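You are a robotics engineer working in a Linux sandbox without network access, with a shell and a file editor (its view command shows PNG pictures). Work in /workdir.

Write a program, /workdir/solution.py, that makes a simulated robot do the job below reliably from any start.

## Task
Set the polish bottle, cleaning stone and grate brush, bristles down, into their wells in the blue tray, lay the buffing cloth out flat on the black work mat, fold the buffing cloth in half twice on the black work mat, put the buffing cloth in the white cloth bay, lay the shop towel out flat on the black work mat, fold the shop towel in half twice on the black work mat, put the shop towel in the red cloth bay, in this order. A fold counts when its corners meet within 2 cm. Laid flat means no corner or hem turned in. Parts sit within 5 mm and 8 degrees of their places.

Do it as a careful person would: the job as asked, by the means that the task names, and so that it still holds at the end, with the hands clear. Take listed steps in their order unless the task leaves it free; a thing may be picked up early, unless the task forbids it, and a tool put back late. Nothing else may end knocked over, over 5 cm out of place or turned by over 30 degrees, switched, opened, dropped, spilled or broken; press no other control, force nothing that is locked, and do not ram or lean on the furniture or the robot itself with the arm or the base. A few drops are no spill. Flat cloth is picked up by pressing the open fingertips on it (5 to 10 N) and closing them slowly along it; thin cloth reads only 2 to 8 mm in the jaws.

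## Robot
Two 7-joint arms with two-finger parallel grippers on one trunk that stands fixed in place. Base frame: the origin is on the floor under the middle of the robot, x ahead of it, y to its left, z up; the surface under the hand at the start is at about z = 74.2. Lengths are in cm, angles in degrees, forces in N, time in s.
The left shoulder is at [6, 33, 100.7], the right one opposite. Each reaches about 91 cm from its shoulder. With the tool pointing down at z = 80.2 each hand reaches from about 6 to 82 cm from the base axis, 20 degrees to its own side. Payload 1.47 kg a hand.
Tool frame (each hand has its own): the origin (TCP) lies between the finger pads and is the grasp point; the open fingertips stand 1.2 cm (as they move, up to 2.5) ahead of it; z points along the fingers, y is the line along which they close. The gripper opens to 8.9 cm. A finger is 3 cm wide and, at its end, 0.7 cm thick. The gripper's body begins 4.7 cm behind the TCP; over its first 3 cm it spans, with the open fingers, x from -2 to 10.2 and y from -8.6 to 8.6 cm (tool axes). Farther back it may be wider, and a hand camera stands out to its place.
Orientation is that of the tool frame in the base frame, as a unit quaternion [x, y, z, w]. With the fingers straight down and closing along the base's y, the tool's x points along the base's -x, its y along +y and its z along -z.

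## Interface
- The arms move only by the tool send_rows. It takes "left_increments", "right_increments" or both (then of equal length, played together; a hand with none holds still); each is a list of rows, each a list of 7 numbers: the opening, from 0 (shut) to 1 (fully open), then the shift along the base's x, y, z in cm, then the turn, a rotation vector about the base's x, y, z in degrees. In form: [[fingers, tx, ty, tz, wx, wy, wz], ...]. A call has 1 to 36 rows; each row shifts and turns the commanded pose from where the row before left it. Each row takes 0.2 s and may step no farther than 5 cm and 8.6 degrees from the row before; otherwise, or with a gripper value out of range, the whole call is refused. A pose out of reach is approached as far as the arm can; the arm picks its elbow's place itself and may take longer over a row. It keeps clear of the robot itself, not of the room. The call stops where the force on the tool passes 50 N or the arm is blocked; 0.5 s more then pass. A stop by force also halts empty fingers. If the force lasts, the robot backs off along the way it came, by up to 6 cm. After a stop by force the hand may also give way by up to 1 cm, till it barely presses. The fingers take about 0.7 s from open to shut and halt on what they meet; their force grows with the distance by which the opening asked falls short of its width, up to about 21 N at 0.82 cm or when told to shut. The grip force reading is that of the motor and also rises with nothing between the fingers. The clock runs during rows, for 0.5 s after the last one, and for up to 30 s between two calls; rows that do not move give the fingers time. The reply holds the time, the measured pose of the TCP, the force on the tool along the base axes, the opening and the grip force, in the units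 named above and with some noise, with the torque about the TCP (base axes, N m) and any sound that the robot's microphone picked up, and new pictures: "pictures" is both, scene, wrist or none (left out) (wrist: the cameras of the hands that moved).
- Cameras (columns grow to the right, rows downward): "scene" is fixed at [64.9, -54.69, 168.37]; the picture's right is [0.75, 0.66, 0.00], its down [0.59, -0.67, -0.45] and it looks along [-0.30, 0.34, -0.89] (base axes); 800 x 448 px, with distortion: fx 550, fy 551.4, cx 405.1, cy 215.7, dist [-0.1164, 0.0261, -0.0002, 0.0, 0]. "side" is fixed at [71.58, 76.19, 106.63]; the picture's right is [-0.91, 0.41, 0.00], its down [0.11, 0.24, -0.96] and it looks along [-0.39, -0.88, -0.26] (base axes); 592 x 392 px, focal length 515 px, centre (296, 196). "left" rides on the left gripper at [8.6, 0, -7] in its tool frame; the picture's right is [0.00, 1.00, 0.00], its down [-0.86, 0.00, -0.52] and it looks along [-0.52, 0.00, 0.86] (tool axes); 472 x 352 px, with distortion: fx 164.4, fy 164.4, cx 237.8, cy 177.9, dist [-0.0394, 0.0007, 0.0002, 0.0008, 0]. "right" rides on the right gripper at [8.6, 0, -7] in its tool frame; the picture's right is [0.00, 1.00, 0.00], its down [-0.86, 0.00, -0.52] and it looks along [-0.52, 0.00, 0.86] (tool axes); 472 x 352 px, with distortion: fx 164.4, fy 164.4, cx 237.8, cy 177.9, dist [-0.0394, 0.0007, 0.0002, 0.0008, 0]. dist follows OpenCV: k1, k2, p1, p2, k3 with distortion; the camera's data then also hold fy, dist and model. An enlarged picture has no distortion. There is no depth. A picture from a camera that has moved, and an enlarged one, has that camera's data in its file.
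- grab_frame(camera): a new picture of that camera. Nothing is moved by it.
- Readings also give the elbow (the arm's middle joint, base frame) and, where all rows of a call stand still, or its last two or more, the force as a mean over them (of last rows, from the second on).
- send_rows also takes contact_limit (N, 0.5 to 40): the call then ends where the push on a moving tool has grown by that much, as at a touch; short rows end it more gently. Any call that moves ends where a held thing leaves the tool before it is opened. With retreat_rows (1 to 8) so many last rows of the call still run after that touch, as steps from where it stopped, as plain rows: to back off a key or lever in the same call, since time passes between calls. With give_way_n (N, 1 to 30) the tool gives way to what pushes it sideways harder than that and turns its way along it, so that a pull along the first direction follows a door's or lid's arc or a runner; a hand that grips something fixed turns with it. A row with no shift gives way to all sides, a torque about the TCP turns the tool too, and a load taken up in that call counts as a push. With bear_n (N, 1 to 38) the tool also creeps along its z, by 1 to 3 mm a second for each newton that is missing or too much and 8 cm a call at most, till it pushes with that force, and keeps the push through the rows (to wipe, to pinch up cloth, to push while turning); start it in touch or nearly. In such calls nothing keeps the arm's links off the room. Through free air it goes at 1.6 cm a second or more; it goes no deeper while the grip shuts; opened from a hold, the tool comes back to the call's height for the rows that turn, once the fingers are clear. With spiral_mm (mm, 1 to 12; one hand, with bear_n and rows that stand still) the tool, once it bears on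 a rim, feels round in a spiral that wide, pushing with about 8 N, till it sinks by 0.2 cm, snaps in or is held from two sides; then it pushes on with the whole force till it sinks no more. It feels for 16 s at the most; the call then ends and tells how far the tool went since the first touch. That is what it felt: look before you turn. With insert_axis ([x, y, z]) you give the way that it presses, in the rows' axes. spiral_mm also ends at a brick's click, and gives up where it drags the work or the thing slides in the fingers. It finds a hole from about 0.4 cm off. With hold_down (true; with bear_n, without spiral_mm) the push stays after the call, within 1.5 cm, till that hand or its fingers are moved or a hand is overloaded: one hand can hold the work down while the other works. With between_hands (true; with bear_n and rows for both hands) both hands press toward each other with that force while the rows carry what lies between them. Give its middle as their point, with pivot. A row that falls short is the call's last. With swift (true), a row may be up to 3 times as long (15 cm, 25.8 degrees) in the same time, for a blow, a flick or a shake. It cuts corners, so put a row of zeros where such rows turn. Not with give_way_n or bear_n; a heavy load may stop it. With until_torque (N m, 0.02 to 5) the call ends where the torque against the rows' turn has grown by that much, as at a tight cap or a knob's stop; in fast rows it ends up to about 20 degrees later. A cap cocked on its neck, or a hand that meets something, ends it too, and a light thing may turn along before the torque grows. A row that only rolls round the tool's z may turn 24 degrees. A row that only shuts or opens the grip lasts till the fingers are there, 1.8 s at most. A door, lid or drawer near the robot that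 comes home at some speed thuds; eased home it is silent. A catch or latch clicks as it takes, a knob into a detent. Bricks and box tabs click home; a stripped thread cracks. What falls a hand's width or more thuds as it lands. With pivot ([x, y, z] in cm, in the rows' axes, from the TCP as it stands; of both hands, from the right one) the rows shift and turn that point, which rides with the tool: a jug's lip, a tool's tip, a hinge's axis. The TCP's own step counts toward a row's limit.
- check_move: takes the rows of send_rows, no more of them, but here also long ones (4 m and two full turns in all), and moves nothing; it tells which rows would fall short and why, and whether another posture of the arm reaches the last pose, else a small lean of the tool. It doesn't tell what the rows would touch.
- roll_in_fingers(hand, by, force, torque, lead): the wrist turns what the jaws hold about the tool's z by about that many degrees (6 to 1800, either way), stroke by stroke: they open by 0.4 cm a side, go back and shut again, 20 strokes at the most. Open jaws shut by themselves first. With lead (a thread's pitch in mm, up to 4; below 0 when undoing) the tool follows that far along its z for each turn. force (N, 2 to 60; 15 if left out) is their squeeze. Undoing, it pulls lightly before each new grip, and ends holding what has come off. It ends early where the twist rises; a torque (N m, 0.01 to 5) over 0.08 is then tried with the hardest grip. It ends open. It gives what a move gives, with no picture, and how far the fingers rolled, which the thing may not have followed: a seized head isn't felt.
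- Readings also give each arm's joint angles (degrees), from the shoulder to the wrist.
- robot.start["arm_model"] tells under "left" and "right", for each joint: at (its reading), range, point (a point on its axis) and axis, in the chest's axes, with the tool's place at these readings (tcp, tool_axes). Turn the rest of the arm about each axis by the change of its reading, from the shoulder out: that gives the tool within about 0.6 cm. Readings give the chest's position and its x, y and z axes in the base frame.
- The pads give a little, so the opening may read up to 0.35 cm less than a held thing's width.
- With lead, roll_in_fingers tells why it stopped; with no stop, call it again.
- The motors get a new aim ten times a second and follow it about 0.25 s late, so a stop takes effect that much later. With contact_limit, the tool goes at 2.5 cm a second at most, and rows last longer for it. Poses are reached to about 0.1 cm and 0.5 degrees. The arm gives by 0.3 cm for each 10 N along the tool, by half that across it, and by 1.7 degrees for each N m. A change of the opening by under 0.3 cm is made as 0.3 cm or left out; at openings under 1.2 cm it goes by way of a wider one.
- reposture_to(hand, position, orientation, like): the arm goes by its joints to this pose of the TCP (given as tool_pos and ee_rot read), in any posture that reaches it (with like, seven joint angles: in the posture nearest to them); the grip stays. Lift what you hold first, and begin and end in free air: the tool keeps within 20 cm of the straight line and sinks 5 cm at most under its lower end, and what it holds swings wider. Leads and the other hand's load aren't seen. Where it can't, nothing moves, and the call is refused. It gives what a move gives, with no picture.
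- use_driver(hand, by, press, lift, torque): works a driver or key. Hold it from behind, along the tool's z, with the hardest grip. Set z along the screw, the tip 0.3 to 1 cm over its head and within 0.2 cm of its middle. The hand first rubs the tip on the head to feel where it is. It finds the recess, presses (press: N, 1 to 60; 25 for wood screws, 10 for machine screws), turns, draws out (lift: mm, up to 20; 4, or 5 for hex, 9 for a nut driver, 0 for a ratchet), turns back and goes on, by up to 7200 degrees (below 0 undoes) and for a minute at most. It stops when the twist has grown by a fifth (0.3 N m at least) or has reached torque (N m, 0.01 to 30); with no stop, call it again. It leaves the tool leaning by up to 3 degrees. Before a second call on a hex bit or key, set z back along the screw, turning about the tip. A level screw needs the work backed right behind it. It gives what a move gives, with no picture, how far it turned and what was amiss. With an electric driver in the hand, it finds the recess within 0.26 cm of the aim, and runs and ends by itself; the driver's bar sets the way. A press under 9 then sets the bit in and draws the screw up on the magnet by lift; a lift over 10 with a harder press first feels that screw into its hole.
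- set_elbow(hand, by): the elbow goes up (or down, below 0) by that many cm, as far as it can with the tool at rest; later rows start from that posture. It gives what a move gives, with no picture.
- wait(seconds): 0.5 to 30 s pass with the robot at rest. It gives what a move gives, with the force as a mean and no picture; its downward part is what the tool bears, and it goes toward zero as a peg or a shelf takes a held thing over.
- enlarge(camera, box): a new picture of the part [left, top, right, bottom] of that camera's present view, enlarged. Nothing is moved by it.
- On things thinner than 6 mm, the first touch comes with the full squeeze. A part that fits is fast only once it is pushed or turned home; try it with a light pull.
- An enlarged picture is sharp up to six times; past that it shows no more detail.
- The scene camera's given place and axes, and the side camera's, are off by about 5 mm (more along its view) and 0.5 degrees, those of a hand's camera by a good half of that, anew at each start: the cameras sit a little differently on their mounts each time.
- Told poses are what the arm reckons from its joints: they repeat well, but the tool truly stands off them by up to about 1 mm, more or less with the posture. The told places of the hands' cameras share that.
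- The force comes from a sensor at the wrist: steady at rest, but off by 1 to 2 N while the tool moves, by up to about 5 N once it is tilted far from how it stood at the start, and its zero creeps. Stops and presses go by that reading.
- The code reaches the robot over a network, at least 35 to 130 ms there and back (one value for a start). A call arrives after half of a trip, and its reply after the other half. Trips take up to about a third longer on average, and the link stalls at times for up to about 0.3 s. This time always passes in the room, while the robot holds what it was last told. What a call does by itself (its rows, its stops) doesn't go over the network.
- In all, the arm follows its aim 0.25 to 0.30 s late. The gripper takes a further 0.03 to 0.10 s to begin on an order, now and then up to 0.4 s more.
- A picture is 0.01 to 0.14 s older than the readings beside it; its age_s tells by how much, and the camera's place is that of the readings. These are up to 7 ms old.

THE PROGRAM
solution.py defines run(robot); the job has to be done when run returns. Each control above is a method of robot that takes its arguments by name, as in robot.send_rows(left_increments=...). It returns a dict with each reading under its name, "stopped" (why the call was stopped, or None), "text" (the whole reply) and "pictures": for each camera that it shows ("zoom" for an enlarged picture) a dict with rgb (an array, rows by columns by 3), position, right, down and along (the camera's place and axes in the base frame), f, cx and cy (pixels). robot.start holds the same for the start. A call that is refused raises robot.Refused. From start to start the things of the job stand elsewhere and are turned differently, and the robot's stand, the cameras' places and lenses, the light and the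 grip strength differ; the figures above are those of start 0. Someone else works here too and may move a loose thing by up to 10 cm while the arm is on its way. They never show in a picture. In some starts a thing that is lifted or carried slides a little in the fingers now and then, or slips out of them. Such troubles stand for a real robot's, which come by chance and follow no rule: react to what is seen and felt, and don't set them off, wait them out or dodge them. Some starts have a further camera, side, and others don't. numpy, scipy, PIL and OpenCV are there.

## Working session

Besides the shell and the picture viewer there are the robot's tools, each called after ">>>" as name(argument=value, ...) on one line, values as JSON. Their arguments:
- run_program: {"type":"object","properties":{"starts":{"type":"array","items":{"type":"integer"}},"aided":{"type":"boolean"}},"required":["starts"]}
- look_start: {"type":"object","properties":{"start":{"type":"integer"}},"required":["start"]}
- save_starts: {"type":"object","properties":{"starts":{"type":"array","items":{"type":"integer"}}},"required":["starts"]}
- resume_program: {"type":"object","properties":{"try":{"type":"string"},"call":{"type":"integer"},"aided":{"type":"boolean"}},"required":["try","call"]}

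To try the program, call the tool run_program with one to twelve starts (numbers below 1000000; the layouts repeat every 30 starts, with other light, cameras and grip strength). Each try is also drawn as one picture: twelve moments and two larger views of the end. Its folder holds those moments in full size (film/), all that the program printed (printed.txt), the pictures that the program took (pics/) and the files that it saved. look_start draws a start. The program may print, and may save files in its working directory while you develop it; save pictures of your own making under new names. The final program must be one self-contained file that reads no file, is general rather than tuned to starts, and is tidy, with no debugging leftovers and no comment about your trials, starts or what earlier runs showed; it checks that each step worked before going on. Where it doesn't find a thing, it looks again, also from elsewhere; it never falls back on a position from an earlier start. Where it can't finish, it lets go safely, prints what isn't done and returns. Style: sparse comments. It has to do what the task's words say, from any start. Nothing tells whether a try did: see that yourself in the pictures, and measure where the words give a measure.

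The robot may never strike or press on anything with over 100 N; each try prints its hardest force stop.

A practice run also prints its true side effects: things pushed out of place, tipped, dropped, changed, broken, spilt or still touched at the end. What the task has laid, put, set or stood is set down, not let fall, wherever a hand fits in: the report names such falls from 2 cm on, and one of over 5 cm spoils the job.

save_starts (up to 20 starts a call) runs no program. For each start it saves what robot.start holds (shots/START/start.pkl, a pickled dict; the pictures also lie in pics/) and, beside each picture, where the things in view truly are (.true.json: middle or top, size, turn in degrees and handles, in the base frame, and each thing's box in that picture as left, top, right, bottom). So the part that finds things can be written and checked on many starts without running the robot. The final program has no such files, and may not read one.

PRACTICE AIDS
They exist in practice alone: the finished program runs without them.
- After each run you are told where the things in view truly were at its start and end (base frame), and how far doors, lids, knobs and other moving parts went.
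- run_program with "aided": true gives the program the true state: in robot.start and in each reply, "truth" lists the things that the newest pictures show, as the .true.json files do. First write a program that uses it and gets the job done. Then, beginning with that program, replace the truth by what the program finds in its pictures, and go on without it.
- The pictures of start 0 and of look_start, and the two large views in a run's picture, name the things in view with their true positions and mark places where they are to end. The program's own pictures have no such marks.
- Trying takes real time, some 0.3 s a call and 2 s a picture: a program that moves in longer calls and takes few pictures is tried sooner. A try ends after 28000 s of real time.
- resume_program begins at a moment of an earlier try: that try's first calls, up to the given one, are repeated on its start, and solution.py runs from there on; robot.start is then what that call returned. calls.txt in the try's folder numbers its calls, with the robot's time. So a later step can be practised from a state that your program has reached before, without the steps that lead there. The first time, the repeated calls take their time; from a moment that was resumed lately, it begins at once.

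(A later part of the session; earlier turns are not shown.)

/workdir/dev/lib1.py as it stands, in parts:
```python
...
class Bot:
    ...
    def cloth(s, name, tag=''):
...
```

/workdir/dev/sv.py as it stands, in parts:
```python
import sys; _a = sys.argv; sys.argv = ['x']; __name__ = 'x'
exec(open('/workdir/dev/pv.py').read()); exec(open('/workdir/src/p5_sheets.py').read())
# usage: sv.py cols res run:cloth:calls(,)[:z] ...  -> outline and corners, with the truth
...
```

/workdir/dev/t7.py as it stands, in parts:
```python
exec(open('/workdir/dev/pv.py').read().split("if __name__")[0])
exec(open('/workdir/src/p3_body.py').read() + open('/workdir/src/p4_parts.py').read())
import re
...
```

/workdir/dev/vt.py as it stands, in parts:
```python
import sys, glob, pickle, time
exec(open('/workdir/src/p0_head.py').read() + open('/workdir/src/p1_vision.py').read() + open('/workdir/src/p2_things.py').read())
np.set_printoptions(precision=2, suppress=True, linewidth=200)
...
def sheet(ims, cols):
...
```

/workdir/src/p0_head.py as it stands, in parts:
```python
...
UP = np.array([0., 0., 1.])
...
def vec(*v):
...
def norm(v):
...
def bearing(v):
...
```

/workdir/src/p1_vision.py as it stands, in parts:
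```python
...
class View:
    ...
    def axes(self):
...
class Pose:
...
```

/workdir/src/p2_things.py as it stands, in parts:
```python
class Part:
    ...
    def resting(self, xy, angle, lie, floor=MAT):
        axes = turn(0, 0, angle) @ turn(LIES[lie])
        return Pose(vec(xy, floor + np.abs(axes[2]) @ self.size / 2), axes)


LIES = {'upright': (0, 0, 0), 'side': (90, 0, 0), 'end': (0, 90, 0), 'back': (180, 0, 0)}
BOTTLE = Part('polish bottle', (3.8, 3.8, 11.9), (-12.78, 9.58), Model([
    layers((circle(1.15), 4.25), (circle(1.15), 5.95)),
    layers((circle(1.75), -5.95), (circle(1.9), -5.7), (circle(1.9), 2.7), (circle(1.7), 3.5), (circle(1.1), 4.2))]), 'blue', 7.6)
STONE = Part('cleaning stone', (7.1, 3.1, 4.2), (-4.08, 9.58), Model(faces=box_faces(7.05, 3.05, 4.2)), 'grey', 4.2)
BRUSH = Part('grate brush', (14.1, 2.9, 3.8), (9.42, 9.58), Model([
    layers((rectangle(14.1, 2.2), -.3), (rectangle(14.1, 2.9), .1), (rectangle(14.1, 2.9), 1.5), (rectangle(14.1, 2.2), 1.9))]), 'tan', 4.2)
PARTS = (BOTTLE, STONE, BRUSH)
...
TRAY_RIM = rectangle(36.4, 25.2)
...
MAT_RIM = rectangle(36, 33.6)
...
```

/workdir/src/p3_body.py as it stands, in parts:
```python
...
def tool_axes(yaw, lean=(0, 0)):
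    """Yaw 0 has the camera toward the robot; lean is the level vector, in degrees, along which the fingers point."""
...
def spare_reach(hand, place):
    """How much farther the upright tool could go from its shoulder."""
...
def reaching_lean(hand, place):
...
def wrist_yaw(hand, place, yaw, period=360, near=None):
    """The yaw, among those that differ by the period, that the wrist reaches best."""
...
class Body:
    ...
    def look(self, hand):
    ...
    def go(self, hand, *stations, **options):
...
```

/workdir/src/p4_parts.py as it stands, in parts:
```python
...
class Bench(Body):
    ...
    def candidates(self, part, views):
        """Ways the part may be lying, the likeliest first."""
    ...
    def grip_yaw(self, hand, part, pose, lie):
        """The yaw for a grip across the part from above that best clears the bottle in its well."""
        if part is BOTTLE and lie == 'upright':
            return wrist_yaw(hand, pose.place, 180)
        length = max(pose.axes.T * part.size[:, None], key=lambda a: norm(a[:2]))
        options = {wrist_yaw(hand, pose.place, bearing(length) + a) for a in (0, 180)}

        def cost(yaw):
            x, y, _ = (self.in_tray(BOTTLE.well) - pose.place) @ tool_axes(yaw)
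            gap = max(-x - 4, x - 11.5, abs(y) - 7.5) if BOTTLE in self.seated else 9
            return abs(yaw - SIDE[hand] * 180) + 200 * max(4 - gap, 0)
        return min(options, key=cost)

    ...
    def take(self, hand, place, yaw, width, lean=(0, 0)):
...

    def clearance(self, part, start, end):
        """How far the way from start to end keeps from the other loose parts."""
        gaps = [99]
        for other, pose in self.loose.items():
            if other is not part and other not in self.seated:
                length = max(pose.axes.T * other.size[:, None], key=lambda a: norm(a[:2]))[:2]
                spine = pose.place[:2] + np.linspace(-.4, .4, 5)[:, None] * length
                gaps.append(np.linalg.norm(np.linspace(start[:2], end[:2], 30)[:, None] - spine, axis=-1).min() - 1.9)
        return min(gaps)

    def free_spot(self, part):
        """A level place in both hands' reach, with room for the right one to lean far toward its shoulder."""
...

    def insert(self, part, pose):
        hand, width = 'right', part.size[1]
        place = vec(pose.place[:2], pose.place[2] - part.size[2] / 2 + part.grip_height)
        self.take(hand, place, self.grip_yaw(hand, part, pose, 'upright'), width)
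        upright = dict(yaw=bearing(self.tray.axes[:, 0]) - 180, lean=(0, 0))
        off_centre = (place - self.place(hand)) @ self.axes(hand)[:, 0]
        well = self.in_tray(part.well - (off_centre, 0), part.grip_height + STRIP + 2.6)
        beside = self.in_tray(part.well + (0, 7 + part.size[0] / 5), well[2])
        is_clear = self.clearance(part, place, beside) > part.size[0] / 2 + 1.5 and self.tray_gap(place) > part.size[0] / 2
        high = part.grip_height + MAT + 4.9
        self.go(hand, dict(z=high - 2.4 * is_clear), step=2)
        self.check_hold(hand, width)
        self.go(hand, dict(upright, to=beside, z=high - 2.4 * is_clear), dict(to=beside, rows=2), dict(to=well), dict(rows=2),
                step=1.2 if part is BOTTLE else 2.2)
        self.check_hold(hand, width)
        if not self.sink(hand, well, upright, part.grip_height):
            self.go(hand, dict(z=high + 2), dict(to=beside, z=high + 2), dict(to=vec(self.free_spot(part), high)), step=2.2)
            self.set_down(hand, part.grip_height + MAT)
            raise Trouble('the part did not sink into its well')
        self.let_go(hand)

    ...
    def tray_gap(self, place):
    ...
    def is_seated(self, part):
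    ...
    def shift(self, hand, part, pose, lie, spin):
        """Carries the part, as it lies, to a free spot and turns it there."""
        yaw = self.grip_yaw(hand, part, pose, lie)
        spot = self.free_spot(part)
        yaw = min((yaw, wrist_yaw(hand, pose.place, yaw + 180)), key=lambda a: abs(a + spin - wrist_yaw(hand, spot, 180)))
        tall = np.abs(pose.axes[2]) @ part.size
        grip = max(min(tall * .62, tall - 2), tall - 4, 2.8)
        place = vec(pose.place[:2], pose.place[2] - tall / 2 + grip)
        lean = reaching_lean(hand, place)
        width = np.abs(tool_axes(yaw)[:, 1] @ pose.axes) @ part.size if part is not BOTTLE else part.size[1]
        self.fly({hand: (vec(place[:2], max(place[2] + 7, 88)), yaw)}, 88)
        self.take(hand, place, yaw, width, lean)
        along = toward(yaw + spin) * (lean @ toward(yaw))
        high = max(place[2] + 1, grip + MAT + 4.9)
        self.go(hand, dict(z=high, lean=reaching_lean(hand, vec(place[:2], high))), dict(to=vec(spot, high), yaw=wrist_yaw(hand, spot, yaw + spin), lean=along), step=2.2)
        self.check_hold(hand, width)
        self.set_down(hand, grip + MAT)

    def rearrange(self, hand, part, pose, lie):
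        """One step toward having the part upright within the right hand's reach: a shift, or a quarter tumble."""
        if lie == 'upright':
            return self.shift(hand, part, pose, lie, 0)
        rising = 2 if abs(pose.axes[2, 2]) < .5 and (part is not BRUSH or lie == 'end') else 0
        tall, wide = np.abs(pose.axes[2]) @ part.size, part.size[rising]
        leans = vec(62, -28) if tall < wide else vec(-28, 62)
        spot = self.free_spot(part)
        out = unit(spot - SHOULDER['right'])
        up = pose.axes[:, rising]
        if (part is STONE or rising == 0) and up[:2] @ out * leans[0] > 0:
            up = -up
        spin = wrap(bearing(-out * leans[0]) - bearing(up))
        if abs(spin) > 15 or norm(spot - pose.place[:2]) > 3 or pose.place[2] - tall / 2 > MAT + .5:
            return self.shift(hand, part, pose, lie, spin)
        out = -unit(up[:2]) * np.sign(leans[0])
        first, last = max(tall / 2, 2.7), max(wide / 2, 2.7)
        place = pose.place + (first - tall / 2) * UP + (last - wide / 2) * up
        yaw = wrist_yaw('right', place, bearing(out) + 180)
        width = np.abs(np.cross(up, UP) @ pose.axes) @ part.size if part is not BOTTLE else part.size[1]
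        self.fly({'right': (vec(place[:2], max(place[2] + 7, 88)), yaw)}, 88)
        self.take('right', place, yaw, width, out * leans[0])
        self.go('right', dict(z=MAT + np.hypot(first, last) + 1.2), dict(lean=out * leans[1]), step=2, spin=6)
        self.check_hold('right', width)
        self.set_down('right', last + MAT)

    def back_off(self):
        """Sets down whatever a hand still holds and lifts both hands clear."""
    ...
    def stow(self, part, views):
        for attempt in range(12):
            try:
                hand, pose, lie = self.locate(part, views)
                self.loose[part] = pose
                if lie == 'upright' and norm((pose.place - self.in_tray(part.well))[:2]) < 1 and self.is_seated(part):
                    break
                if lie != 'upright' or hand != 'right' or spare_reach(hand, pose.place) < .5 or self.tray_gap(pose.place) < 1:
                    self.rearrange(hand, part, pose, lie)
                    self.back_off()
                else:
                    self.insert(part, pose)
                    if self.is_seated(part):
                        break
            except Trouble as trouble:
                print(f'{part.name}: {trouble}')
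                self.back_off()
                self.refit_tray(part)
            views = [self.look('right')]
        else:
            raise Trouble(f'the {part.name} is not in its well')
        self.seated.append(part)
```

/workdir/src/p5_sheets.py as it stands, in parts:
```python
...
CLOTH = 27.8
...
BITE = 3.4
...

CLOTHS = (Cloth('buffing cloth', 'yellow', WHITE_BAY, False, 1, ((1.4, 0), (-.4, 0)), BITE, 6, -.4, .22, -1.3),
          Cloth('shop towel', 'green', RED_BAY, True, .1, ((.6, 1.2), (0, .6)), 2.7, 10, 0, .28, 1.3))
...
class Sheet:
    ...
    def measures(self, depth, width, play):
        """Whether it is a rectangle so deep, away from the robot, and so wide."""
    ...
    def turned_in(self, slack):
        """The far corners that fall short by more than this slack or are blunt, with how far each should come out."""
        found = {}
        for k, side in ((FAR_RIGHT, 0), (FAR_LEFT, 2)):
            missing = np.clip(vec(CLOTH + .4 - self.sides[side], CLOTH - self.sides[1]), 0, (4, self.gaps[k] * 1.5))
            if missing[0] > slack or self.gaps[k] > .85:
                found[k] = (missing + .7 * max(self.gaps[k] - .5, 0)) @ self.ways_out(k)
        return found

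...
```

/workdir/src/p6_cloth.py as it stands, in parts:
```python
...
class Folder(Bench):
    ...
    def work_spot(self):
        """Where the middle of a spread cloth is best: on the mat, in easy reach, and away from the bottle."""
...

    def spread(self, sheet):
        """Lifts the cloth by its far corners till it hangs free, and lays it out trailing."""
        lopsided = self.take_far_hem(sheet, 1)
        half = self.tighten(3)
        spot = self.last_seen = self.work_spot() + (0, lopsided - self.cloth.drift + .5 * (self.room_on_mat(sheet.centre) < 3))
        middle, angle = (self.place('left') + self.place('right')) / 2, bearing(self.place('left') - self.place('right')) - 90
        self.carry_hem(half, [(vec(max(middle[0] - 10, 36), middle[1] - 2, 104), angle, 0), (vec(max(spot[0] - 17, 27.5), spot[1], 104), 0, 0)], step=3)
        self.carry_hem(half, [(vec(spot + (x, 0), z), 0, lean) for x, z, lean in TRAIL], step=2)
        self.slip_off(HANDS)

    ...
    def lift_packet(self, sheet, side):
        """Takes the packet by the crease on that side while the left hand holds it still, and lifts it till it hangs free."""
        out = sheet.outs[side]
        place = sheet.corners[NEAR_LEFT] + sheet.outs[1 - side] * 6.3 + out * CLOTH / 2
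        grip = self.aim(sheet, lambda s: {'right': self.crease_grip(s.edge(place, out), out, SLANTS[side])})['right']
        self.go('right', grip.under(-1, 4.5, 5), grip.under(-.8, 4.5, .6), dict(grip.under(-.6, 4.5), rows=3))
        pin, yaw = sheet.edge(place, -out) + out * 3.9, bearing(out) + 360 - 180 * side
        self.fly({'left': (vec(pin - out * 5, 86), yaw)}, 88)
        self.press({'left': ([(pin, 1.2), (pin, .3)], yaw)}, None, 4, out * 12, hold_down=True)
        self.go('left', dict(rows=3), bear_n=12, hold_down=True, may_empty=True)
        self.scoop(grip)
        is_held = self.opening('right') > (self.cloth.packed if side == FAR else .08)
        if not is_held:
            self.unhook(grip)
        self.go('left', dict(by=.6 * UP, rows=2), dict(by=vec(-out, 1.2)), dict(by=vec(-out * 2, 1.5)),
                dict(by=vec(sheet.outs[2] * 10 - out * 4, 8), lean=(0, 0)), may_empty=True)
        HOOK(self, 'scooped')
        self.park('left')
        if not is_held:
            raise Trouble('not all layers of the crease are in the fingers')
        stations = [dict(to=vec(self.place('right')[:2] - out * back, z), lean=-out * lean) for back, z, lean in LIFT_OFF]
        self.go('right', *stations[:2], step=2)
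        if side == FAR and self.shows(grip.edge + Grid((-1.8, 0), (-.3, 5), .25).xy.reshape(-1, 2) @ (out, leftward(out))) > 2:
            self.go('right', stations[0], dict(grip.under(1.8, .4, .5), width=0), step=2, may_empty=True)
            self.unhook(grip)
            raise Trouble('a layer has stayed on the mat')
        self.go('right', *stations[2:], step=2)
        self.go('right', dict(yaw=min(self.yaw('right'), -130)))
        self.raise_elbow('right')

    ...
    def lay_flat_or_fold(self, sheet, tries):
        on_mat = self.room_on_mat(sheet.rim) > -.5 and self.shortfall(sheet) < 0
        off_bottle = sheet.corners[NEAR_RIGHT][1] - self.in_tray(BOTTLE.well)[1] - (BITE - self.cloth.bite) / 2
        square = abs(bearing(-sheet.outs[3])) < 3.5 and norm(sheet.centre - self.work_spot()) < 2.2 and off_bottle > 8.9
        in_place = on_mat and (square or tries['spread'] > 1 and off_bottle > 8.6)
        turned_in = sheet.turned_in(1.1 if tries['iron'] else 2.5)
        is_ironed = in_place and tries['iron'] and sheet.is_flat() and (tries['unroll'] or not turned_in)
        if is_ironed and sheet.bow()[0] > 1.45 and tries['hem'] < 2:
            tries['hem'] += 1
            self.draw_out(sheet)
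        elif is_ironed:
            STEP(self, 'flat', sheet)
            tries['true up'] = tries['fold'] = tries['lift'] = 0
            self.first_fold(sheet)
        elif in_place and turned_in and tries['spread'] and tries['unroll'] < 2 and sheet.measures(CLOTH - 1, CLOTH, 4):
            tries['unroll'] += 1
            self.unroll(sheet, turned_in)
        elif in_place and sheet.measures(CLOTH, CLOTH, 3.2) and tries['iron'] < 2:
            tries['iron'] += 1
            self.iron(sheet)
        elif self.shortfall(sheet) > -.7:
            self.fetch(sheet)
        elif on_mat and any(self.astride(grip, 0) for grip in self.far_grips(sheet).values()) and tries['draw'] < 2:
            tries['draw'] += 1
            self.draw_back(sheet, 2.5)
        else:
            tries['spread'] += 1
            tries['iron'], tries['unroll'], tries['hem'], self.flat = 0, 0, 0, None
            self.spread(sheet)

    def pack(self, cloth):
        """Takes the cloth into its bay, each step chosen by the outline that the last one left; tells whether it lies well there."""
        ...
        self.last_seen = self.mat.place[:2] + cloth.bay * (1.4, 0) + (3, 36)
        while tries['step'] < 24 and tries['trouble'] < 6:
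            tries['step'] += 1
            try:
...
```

View /workdir/view/m.png

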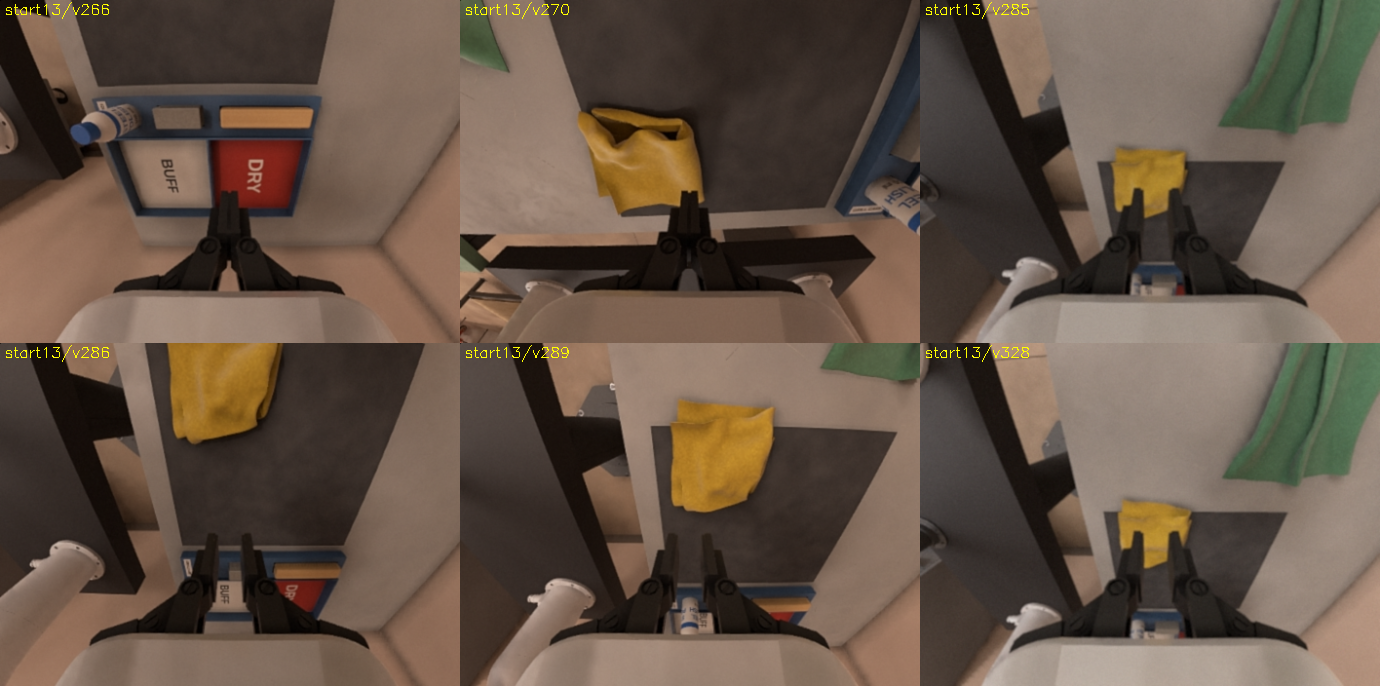

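```bash
cd /workdir && for r in 116 117; do for d in runs/${r}_start*; do echo "$(basename $d): $(grep -E '^RESULT (yellow (fold2|square|scooped)|  corners)' $d/log.txt | awk '/scooped/{exit} /corners/{printf "[see %s sh %s] ", $4, $6; next} {printf "%s/%s ", $(NF-2), $NF}')"; done; done; cat dev/tb.py | head -40
```

```text
116_start0: 2.2/1.6 [see 1.9 sh [-1.4,0.2]] 1.6/1.4 [see 1.5 sh [-0.6,0.2]] 
116_start1: 1.5/0.8 [see 1.4 sh [0.0,0.0]] 
116_start10: 1.7/1.4 [see 1.7 sh [1.2,0.4]] 
116_start11: 1.4/1.2 [see 1.5 sh [-0.4,0.2]] 
116_start14: 1.8/1.2 [see 1.6 sh [0.2,0.8]] 1.8/1.2 [see 1.6 sh [0.2,1.0]] 
116_start15: 1.7/1.1 [see 1.5 sh [0.0,0.6]] 1.7/1.1 [see 1.5 sh [0.0,0.6]] 
116_start2: 1.4/0.9 [see 1.6 sh [1.0,0.0]] 
116_start3: 1.9/1.0 [see 1.6 sh [0.8,0.6]] 
116_start4: 17.7/17.6 [see 3.6 sh [2.4,-3.0]] 17.6/17.6 [see 1.5 sh [-0.6,-0.2]] 
116_start7: 2.2/1.9 [see 1.8 sh [-1.6,0.0]] 
116_start8: 1.6/1.0 [see 1.4 sh [0.0,0.2]] 
116_start9: 1.4/1.2 [see 1.4 sh [0.2,0.2]] 
117_start0: 1.3/1.0 [see 1.4 sh [0.2,0.2]] 
117_start1: 1.5/0.9 [see 1.7 sh [1.0,0.2]] 
117_start10: 1.7/1.0 [see 1.5 sh [0.2,0.6]] 
117_start11: 1.9/1.3 [see 1.9 sh [1.4,0.4]] 1.7/1.4 [see 1.6 sh [0.6,0.2]] 
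117_start14: 1.7/1.3 [see 1.5 sh [0.6,0.2]] 
117_start15: 1.7/1.0 [see 1.5 sh [0.0,0.6]] 
117_start2: 1.7/1.3 [see 1.8 sh [1.0,0.2]] 
117_start3: 1.6/0.6 [see 1.5 sh [0.4,0.4]] 
117_start4: 2.6/2.5 [see 2.4 sh [1.0,1.6]] 2.0/1.9 [see 1.8 sh [-0.2,0.4]] 
117_start7: 1.6/1.2 [see 1.5 sh [0.6,0.0]] 
117_start8: 1.7/1.6 [see 1.7 sh [0.2,-0.4]] 
117_start9: 1.4/0.8 [see 1.4 sh [0.2,0.4]] 
"""tb.py RUN tint stages: corner offsets from c0 as (hem, open edge) outward, in mm"""
import sys, re, glob, ast, numpy as np
run, tint, stages = sys.argv[1], sys.argv[2], sys.argv[3].split(',')
for d in sorted(sum((glob.glob(f'/workdir/runs/{r}_*') for r in run.split(',')), []), key=lambda d: (d[:17], int(d.split('start')[1]))):
    out, cur = [d.split('start')[1].rjust(2)], None
    for l in open(d + '/log.txt'):
        w = l.split()
        if l.startswith('RESULT variant') and 'v' in stages: out.append(','.join(str(v) for v in ast.literal_eval(l[15:]).values()))
        if l.startswith('pack ('): cur = 'yellow' if 'buffing' in l else 'green'
        if cur != tint: continue
        if l.startswith('PRINT') and 'P' in stages: out.append('!' + l.split(': ', 1)[-1][:28].strip() + '!')
        if not l.startswith('RESULT'): continue
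        if w[1] == 'hook' and w[2] in stages: out.append(f'{w[2][0].upper()}{w[5 if w[2] == "left" else 4]}')
        if w[1] == 'weave' and 'weave' in stages: out.append('w' + re.sub(r'\s+', ' ', l[15:].strip()).replace('score ', '').replace('guess-c', 'g').replace('err ', ''))
        if w[1] == tint and w[2] in stages:
            if w[2] == 'fold1': out.append(f'1:{w[4]}{w[5]}'); continue
            rel = np.array(ast.literal_eval(w[7])); inbay = w[2] in ('bay', 'square', 'over', 'end'); s = 1 if tint == 'green' else -1
            r = np.c_[s * rel[:, 1], s * rel[:, 0], rel[:, 2]] if inbay else np.c_[-rel[:, 0], rel[:, 1], rel[:, 2]]
            r = np.round(r * 10).astype(int)
            out.append(f'{w[2][:3]}({r[0,0]},{r[0,1]},{r[0,2]}|{r[1,0]},{r[1,1]},{r[1,2]}|{r[2,0]},{r[2,1]}){w[9]}')
    print(' '.join(out))
```

```bash
cd /workdir && python3 dev/tb.py 117 yellow fold1,right,fold2,closed,bay,square,P | cut -c1-250; python3 dev/tb.py 118 green fold1,right,fold2,closed,bay,square,P | cut -c1-250
```

```text
 0 1:[-0.2,0.4,1.2][0.6,0.0,1.1] R0.38 fol(-2,-2,13|-1,7,9|-2,-3)1.3 C0.32 bay(-22,-11,-1|22,-13,0|1,-9)4.4 squ(-24,-6,-4|20,-8,-3|-1,-5)4.4
 1 1:[-0.2,0.3,1.2][0.5,-0.1,1.2] R0.39 fol(-6,-3,13|0,4,9|-5,-2)1.5 C0.27 bay(6,-24,-5|-10,-4,-5|7,-12)2.6 squ(4,-15,0|-11,5,0|4,-4)2.5
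 2 1:[-0.1,0.4,1.2][0.2,-0.2,1.1] R0.36 fol(-9,-5,13|-3,6,9|-2,-3)1.7 C0.27 bay(-5,-30,-1|0,-7,0|1,-12)3.0 squ(-7,-21,0|-2,2,0|1,-7)2.4
 3 1:[-0.2,0.4,1.2][-0.1,0.0,1.1] R0.36 fol(-4,-5,15|0,0,11|-5,1)1.6 C0.36 bay(10,-28,-1|10,-7,0|15,-14)3.0 squ(7,-18,-3|7,3,-2|12,-4)2.1
 4 1:[0.1,0.2,1.4][0.5,-0.3,1.2] R0.38 fol(-4,-16,17|1,9,12|-1,-5)2.6 squ(8,3,17|-11,3,11|5,-1)2.0 C0.21 bay(-18,-2,-23|-3,9,7|5,-8)3.5 squ(-22,0,-5|5,9,8|7,-7)3.1
 7 1:[-0.2,0.1,1.2][0.6,-0.2,1.0] R0.37 fol(-5,1,12|0,8,10|-7,-2)1.6 C0.37 bay(0,-20,-1|0,-4,0|2,-11)2.0 squ(-1,-11,-4|-1,5,-3|1,-4)1.6
 8 1:[-0.1,0.2,1.2][0.5,-0.2,1.2] R0.36 fol(-2,-5,13|-1,10,6|-1,-6)1.7 C0.31 bay(-36,-14,0|4,-4,0|3,-10)4.1 squ(-42,-7,-3|-1,4,0|1,-9)4.3
 9 1:[-0.2,0.4,1.2][0.5,-0.1,1.2] R0.39 fol(-2,-4,13|5,-1,9|-1,-6)1.4 C0.36 bay(2,-21,-3|-3,3,0|-1,-12)2.5 squ(2,-11,-1|-3,13,4|-1,-7)2.5
10 1:[-0.2,0.4,1.2][0.3,-0.1,1.2] R0.35 fol(-1,-7,15|4,2,11|-1,-5)1.7 C0.33 bay(16,-30,-5|16,-14,-4|10,-8)3.4 squ(14,-21,-6|14,-5,-5|8,1)2.6
11 1:[-0.1,0.4,1.2][0.4,-0.2,1.1] R0.37 fol(-12,-6,13|-7,5,10|-4,-4)1.9 squ(7,0,15|-6,-6,10|4,-3)1.7 C0.33 bay(11,-20,0|29,-20,0|13,-12)3.5 squ(5,-10,-4|23,-9,-4|7,-2)2.5
14 1:[-0.3,0.4,1.2][0.2,-0.2,1.2] R0.36 fol(0,-7,16|3,6,11|0,-3)1.7 C0.2 bay(-56,0,0|-46,8,11|10,-16)6.8 squ(-56,9,0|-46,17,11|10,-7)6.8
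15 1:[-0.3,0.2,1.2][0.3,-0.2,1.2] R0.35 fol(2,-7,15|7,2,10|1,-3)1.7 C0.29 bay(-2,-17,-1|-3,0,0|11,-11)1.8 squ(-5,-5,-3|-6,12,-2|8,-2)2.0
 0 1:[0.0,0.6,1.0][1.1,0.5,1.1] R0.26 fol(-7,4,3|-2,-1,2|-13,3)1.3 C0.29 !a layer has stayed on the ma! fol(-19,10,3|-9,13,-1|-7,4)2.2 C0.45 bay(-18,-16,7|-16,-5,5|-9,-3)2.5
 1 1:[-0.2,0.3,1.3][-0.2,-1.6,0.3] R0.23 fol(-7,4,16|-9,18,14|-4,-1)2.5 C0.35 bay(18,-16,15|-3,-17,10|9,-6)2.8 squ(19,-4,12|-2,-5,7|2,-4)2.3
 2 1:[-0.1,0.5,1.0][1.0,0.7,1.1] R0.24 fol(-7,4,4|-2,4,0|-12,6)1.3 C0.68 bay(-16,-25,3|-22,-21,0|-3,-9)3.0 squ(-15,-12,3|-20,-11,0|-2,-8)2.3
 3 1:[0.2,0.5,1.1][0.8,0.5,1.1] R0.24 fol(-5,9,1|-4,4,2|-10,4)1.1 C0.44 bay(1,-8,6|-3,-8,2|-5,-11)1.2 squ(4,5,6|-1,5,1|-4,-6)1.4
 5
 6 1:[0.0,0.3,1.1][0.7,0.6,1.1] R0.29 fol(-3,14,3|-6,12,1|-9,6)1.5 C0.53 bay(-18,-22,1|-17,-22,0|-8,-19)2.8 squ(-17,-10,1|-17,-17,0|-8,-16)2.4
 8 1:[-1.0,1.1,0.8][0.6,0.9,1.1] R0.29 fol(-6,0,5|1,-2,1|-11,4)1.3 C0.39 bay(22,-7,8|6,-3,2|1,-8)2.4 squ(21,6,8|8,6,0|1,-6)2.4
 9 1:[-0.2,0.7,1.2][0.9,0.6,1.1] R0.29 fol(-7,3,5|1,0,1|-11,4)1.3 C0.73 C0.36 bay(-12,-21,5|-15,-15,0|-9,-11)2.5 squ(-9,-7,5|-13,-6,0|-7,-6)1.4
12 !PRINT {cloth.name} is not fo!
13 1:[-0.1,0.5,1.1][1.0,0.8,1.2] R0.26 fol(0,0,5|2,1,1|-10,7)1.3 C0.33 bay(3,-15,5|-8,-13,-1|-2,-8)1.6 squ(5,-2,8|-6,-6,1|-1,-4)1.4
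16 1:[-0.8,0.9,1.1][0.1,0.7,1.2] R0.25 fol(-11,13,4|4,14,-1|-7,16)1.7 C0.97 C0.87 C0.44 bay(-25,-29,2|-19,-10,2|-21,-19)3.8 squ(-24,-17,4|-17,-1,0|-21,-19)3.0
17 1:[0.1,0.5,1.0][0.9,0.3,1.1] R0.25 fol(-3,2,4|0,-3,2|-8,2)0.9 C0.36 bay(2,-15,7|-6,-10,2|-5,-12)1.7 squ(4,-3,6|-5,-4,2|-5,-10)1.2
```

```bash
cd /workdir && cp src/p6_cloth.py dev/p6_118.py && cp src/p4_parts.py dev/p4_118.py && python3 - <<'E'
import re
def sub(path, a, b):
    s = open(path).read(); assert s.count(a) == 1, (path, a, s.count(a)); open(path, 'w').write(s.replace(a, b))
p4, p5, p6 = 'src/p4_parts.py', 'src/p5_sheets.py', 'src/p6_cloth.py'
sub(p5, "False, 1, ((1.4, 0), (-.4, 0)), BITE, 6, -.4, .22, -1.3)", "False, 1, ((.6, 0), (0, 0)), BITE, 6, .4, .22, -1.3)")

sub(p4, '''    def clearance(self, part, start, end):
        """How far the way from start to end keeps from the other loose parts."""
        gaps = [99]
        for other, pose in self.loose.items():
            if other is not part and other not in self.seated:
                length = max(pose.axes.T * other.size[:, None], key=lambda a: norm(a[:2]))[:2]
                spine = pose.place[:2] + np.linspace(-.4, .4, 5)[:, None] * length
                gaps.append(np.linalg.norm(np.linspace(start[:2], end[:2], 30)[:, None] - spine, axis=-1).min() - 1.9)
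        return min(gaps)
''', '''    def others(self, part):
        return {other: pose for other, pose in self.loose.items() if other is not part and other not in self.seated}

    def clearance(self, part, start, end):
        """How far the way from start to end keeps from the other loose parts."""
        gaps = [99]
        for other, pose in self.others(part).items():
            spine = pose.place[:2] + np.linspace(-.4, .4, 5)[:, None] * other.length(pose)[:2]
            gaps.append(np.linalg.norm(np.linspace(start[:2], end[:2], 30)[:, None] - spine, axis=-1).min() - 1.9)
        return min(gaps)

    def finger_room(self, part, pose, place, yaw):
        """How far the fingers, opened round the part, would keep from the tray and from the other loose parts."""
        half = part.width(pose, yaw) / 2
        pads = np.array([(x, side * (half + y), 2.2) for x in np.linspace(-1.5, 1.5, 5) for y in (1, 2.2) for side in (-1, 1)])
        boxes = [(at, other.size) for other, at in self.others(part).items()] + [(self.tray, vec(2 * TRAY_RIM[0], 4))]
        pads = place + pads @ tool_axes(yaw).T
        return min((np.abs((pads - at.place) @ at.axes) - size / 2).max(1).min() for at, size in boxes)
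''')
sub(p4, '''        length = max(pose.axes.T * part.size[:, None], key=lambda a: norm(a[:2]))
        options = {wrist_yaw(hand, pose.place, bearing(length) + a) for a in (0, 180)}
''', '''        options = {wrist_yaw(hand, pose.place, bearing(part.length(pose)) + a) for a in (0, 180)}
''')
sub(p4, '''    def insert(self, part, pose):
        hand, width = 'right', part.size[1]
        place = vec(pose.place[:2], pose.place[2] - part.size[2] / 2 + part.grip_height)
        self.take(hand, place, self.grip_yaw(hand, part, pose, 'upright'), width)
''', '''    def upright_grip(self, part, pose):
        return pose.place + (part.grip_height - part.size[2] / 2) * UP, self.grip_yaw('right', part, pose, 'upright')

    def is_ready(self, part, pose):
        """Whether the right hand can take the upright part straight to its well."""
        room = self.finger_room(part, pose, *self.upright_grip(part, pose))
        return spare_reach('right', pose.place) > .5 and self.tray_gap(pose.place) > 1 and room > 0

    def insert(self, part, pose):
        hand, width, (place, yaw) = 'right', part.size[1], self.upright_grip(part, pose)
        self.take(hand, place, yaw, width)
''')
sub(p4, '''        yaw = self.grip_yaw(hand, part, pose, lie)
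        spot = self.free_spot(part)
        yaw = min((yaw, wrist_yaw(hand, pose.place, yaw + 180)), key=lambda a: abs(a + spin - wrist_yaw(hand, spot, 180)))
        tall = np.abs(pose.axes[2]) @ part.size
        grip = max(min(tall * .62, tall - 2), tall - 4, 2.8)
        place = vec(pose.place[:2], pose.place[2] - tall / 2 + grip)
        lean = reaching_lean(hand, place)
        width = np.abs(tool_axes(yaw)[:, 1] @ pose.axes) @ part.size if part is not BOTTLE else part.size[1]
''', '''        tall, length = np.abs(pose.axes[2]) @ part.size, part.length(pose)
        grip = max(min(tall * .62, tall - 2), tall - 4, 2.8)
        place, yaw = pose.place + (grip - tall / 2) * UP, self.grip_yaw(hand, part, pose, lie)
        if self.tray_gap(place) > 0:
            options = [(place + share * length, yaw) for share in ((0, .27, -.27) if norm(length) > 6 else (0,))]
            options += [(place, yaw + 90)] * (part is STONE)
            place, yaw = max(options, key=lambda option: min(self.finger_room(part, pose, *option), .3))
        spot, lean, width = self.free_spot(part), reaching_lean(hand, place), part.width(pose, yaw)
        yaw = min((wrist_yaw(hand, place, yaw + a) for a in (0, 180)), key=lambda a: abs(a + spin - wrist_yaw(hand, spot, 180)))
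''')
sub(p4, '''        width = np.abs(np.cross(up, UP) @ pose.axes) @ part.size if part is not BOTTLE else part.size[1]
''', '''        width = part.width(pose, yaw)
''')
sub(p4, '''                if lie != 'upright' or hand != 'right' or spare_reach(hand, pose.place) < .5 or self.tray_gap(pose.place) < 1:
                    self.rearrange(hand, part, pose, lie)
                    self.back_off()
                else:
                    self.insert(part, pose)
                    if self.is_seated(part):
                        break
''', '''                for other in self.others(part) if attempt else ():
                    score, at, _ = self.candidates(other, [self.look(hand)])[0]
                    if score > .25:
                        self.loose[other] = at
                if lie == 'upright' and hand == 'right' and self.is_ready(part, pose):
                    self.insert(part, pose)
                    if self.is_seated(part):
                        break
                else:
                    self.rearrange(hand, part, pose, lie)
                    self.back_off()
''')
sub('src/p2_things.py', '''        return Pose(vec(xy, floor + np.abs(axes[2]) @ self.size / 2), axes)
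''', '''        return Pose(vec(xy, floor + np.abs(axes[2]) @ self.size / 2), axes)

    def length(self, pose):
        """Its longest level edge, as a vector."""
        return max(pose.axes.T * self.size[:, None], key=lambda a: norm(a[:2]))

    def width(self, pose, yaw):
        """Its width between the fingers of a hand at this yaw."""
        return self.size[1] if self is BOTTLE else np.abs(tool_axes(yaw)[:, 1] @ pose.axes) @ self.size
''')

sub(p6, '''        self.go('left', dict(by=.6 * UP, rows=2), dict(by=vec(-out, 1.2)), dict(by=vec(-out * 2, 1.5)),
''', '''        self.go('left', dict(by=.6 * UP, rows=2), dict(by=vec(-out, 1.2), width=1.4, rows=3), dict(by=vec(-out * 2, 1.5), rows=2),
''')
sub(p6, '''    def spread(self, sheet):
        """Lifts the cloth by its far corners till it hangs free, and lays it out trailing."""''', '''    def spread(self, sheet, aside):
        """Lifts the cloth by its far corners till it hangs free, and lays it out trailing."""''')
sub(p6, "self.work_spot() + (0, lopsided - self.cloth.drift + .5", "self.work_spot() + (0, aside + lopsided - self.cloth.drift + .5")
sub(p6, '''            tries['spread'] += 1
            tries['iron'], tries['unroll'], tries['hem'], self.flat = 0, 0, 0, None
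            self.spread(sheet)
''', '''            astray = max(sheet.rim[:, 1].max() - self.mat.place[1] - MAT_RIM[0, 1], 0) - max(9 - off_bottle, 0)
            if tries['spread'] and abs(astray) < 2.5:
                tries['aside'] = np.clip(tries['aside'] - astray, -2, 2)
            tries['spread'] += 1
            tries['iron'], tries['unroll'], tries['hem'], self.flat = 0, 0, 0, None
            self.spread(sheet, tries['aside'])
''')
sub(p6, "sheet.measures(CLOTH - 1, CLOTH, 4):", "sheet.measures(CLOTH - 1.5, CLOTH, 4.5):")
sub(p5, "0, (4, self.gaps[k] * 1.5))", "0, (5, self.gaps[k] * 1.5))")
sub(p6, "while tries['step'] < 24", "while tries['step'] < 30")
E
grep -n "def candidates" -A9 src/p4_parts.py; grep -n "def search" -A32 src/p1_vision.py; cat dev/mock.py | head -60
```

```text
91:    def candidates(self, part, views):
92-        """Ways the part may be lying, the likeliest first."""
93-        grid, found = Grid(self.mat.place[:2] - (28, 46), self.mat.place[:2] + (36, 34), .25), []
94-        for lie, (z, rings, patches, angles) in figures(part).items():
95-            for xy, angle, score in search(views, grid, MAT + z, rings, patches, angles):
96-                pose, met = fit(views, part.model, part.resting(xy, angle, lie))
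97-                found.append((met * score * (1 if lie == 'upright' else .9), pose, lie))
98-        return sorted(found, key=lambda f: -f[0])
99-
100-    def grip_yaw(self, hand, part, pose, lie):
228:def search(views, grid, z, rings, patches, angles, count=3):
229-    """The likeliest places and turns of a flat figure at height z: rings show as edges, patches by their colour."""
230-    plans = [view.plan(grid, z) for view in views]
231-    share = np.array([seen for _, seen in plans], np.float32)
232-    share /= np.maximum(share.sum(0), 1)
233-    edges, tints = np.zeros((18,) + grid.shape, np.float32), {name: 0 for _, name in patches}
234-    for (rgb, _), weight in zip(plans, share):
235-        dx, dy = np.gradient(cv2.GaussianBlur(np.log(rgb), (0, 0), .8) / grid.cell, axis=(0, 1))
236-        power = (dx ** 2 + dy ** 2).mean(-1) + 1e-6
237-        clear = np.tanh(power / .012)
238-        crest = clear * weight * power / cv2.dilate(power, np.ones((3, 3)))
239-        for k, (c, s) in enumerate(map(toward, np.arange(18) * 10.)):
240-            edges[k] += crest * (((dx * c + dy * s) ** 2).mean(-1) / power) ** 3
241-        for name in tints:
242-            tints[name] += weight * colour(name, rgb) * (1 - clear if name == 'grey' else 1)
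243-    half = int(max(np.abs(shape).max() * 1.2 for shape in list(rings) + [p for p, _ in patches]) / grid.cell) + 3
244-
245-    def mean_over(image, shape, filled):
246-        kernel = np.zeros((2 * half + 1,) * 2, np.uint8)
247-        corners = np.round((shape[:, ::-1] / grid.cell + half) * 16).astype(np.int32)
248-        if filled:
249-            cv2.fillPoly(kernel, [corners], 255, cv2.LINE_AA, 4)
250-        else:
251-            cv2.polylines(kernel, [corners], False, 255, 1, cv2.LINE_AA, 4)
252-        return cv2.filter2D(image, -1, kernel / np.float32(kernel.sum()), borderType=cv2.BORDER_CONSTANT)
253-
254-    best, best_angle = np.full(grid.shape, -np.inf), np.zeros(grid.shape)
255-    for angle in angles:
256-        spin = turn(0, 0, angle)[:2, :2].T
257-        sides = [np.array([a, b]) for ring in rings for a, b in zip(ring @ spin, np.roll(ring @ spin, 1, 0))]
258-        score = np.mean([np.log(mean_over(edges[round(bearing(s[1] - s[0]) / 10 + 9) % 18], s, False) + .05) for s in sides] or [-.4], 0)
259-        for shape, name in patches:
260-            score = score + np.log(mean_over(tints[name], shape @ spin, True) + .05)
"""Runs the cloth steps against a kinematic stand-in, to catch coding errors."""
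import os, sys, pickle, copy
os.makedirs('/tmp/mock', exist_ok=True); os.chdir('/tmp/mock')
exec(open('/workdir/solution.py').read())
D = '/workdir/runs/097_start13'
def pic(n): return pickle.load(open(f'{D}/v{n:03d}.pkl', 'rb'))
class Mock:
    class Refused(Exception): pass
    def __init__(s):
        p = pic(129); s.start = s.r = dict(p['pose'], truth=p['truth']); s.n = 129; s.rows = 0
    def send_rows(s, **k):
        r = s.r = dict(s.r, stopped=None, text='')
        for h in HANDS:
            rows = k.get(h + '_increments', []); assert len(rows) <= 36
            for row in rows:
                assert 0 <= row[0] <= 1 and norm(row[1:4]) <= 5 and norm(row[4:]) <= 8.6, row
                old = Body.yaw(B, h) if False else None
                r[h + '_tool_pos'] = (vec(r[h + '_tool_pos']) + row[1:4]).tolist()
                r[h + '_ee_rot'] = (Rotation.from_rotvec(row[4:], degrees=True) * Rotation.from_quat(r[h + '_ee_rot'])).as_quat().tolist()
                j = list(r[h + '_joint angles']); j[6] += SIDE[h] * row[6]; j[2] = j[4] = 0; r[h + '_joint angles'] = j
                r[h + '_opening'] = max(row[0] * FULL_WIDTH, .3); r[h + '_gripper_force'] = 20
        return r
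    def reposture_to(s, **k): return s.r
    def grab_frame(s, camera): p = pic(130 if camera == 'right' else 129); return dict(pictures={camera: p}, truth=p['truth'])
    def enlarge(s, camera, box): return s.grab_frame(camera)
b = Folder(Spy(Mock())); BENCH[0] = b
S = eval([l for l in open(D + '/log.txt') if l.startswith('STATE')][0].split(' ', 2)[2]); b.seated = list(PARTS)
b.tray, b.mat = (Pose(S[k][0], turn(0, 0, S[k][1])) for k in ('tray', 'mat'))
for h, (o, w) in S['mounts'].items(): b.mounts[h].offset, b.mounts[h].white = vec(o), np.float32(w)
b.cloth = CLOTHS[0]; b.last_seen = b.work_spot(); sheet = b.inspect(); b.shows = lambda a: a.shape[1] * 0; _aim = b.aim; b.aim = lambda s, g, h=0: _aim(s, g, True)
b.refit_tray = lambda *a: None; raised_corners = lambda c, v, corner, ways: [corner - ways.sum(0) * 1.5, corner - ways[0]]
for cloth in CLOTHS:
    b.cloth = cloth; b.see = lambda *a: sheet
    b.first_fold(sheet); _print(b.true_up(sheet, 0)); b.second_fold(sheet, cloth.bite); b.put_away(sheet, 0); b.put_away(sheet, 1)
    ways = b.tray.axes[:2, 1::-1].T * np.sign(cloth.bay[0]); _print(b.square_up(b.in_tray(cloth.bay)[:2] + 7 * ways.sum(0), ways, b.room_in_bay, 1.7))
    b.room_in_bay = lambda p: 3; _print(b.settle(sheet))
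    b.iron(sheet); b.draw_out(sheet); b.draw_back(sheet, 2); b.spread(sheet); b.fetch(sheet); b.withdraw(); b.back_off()
_print('calls', CALLS)
```

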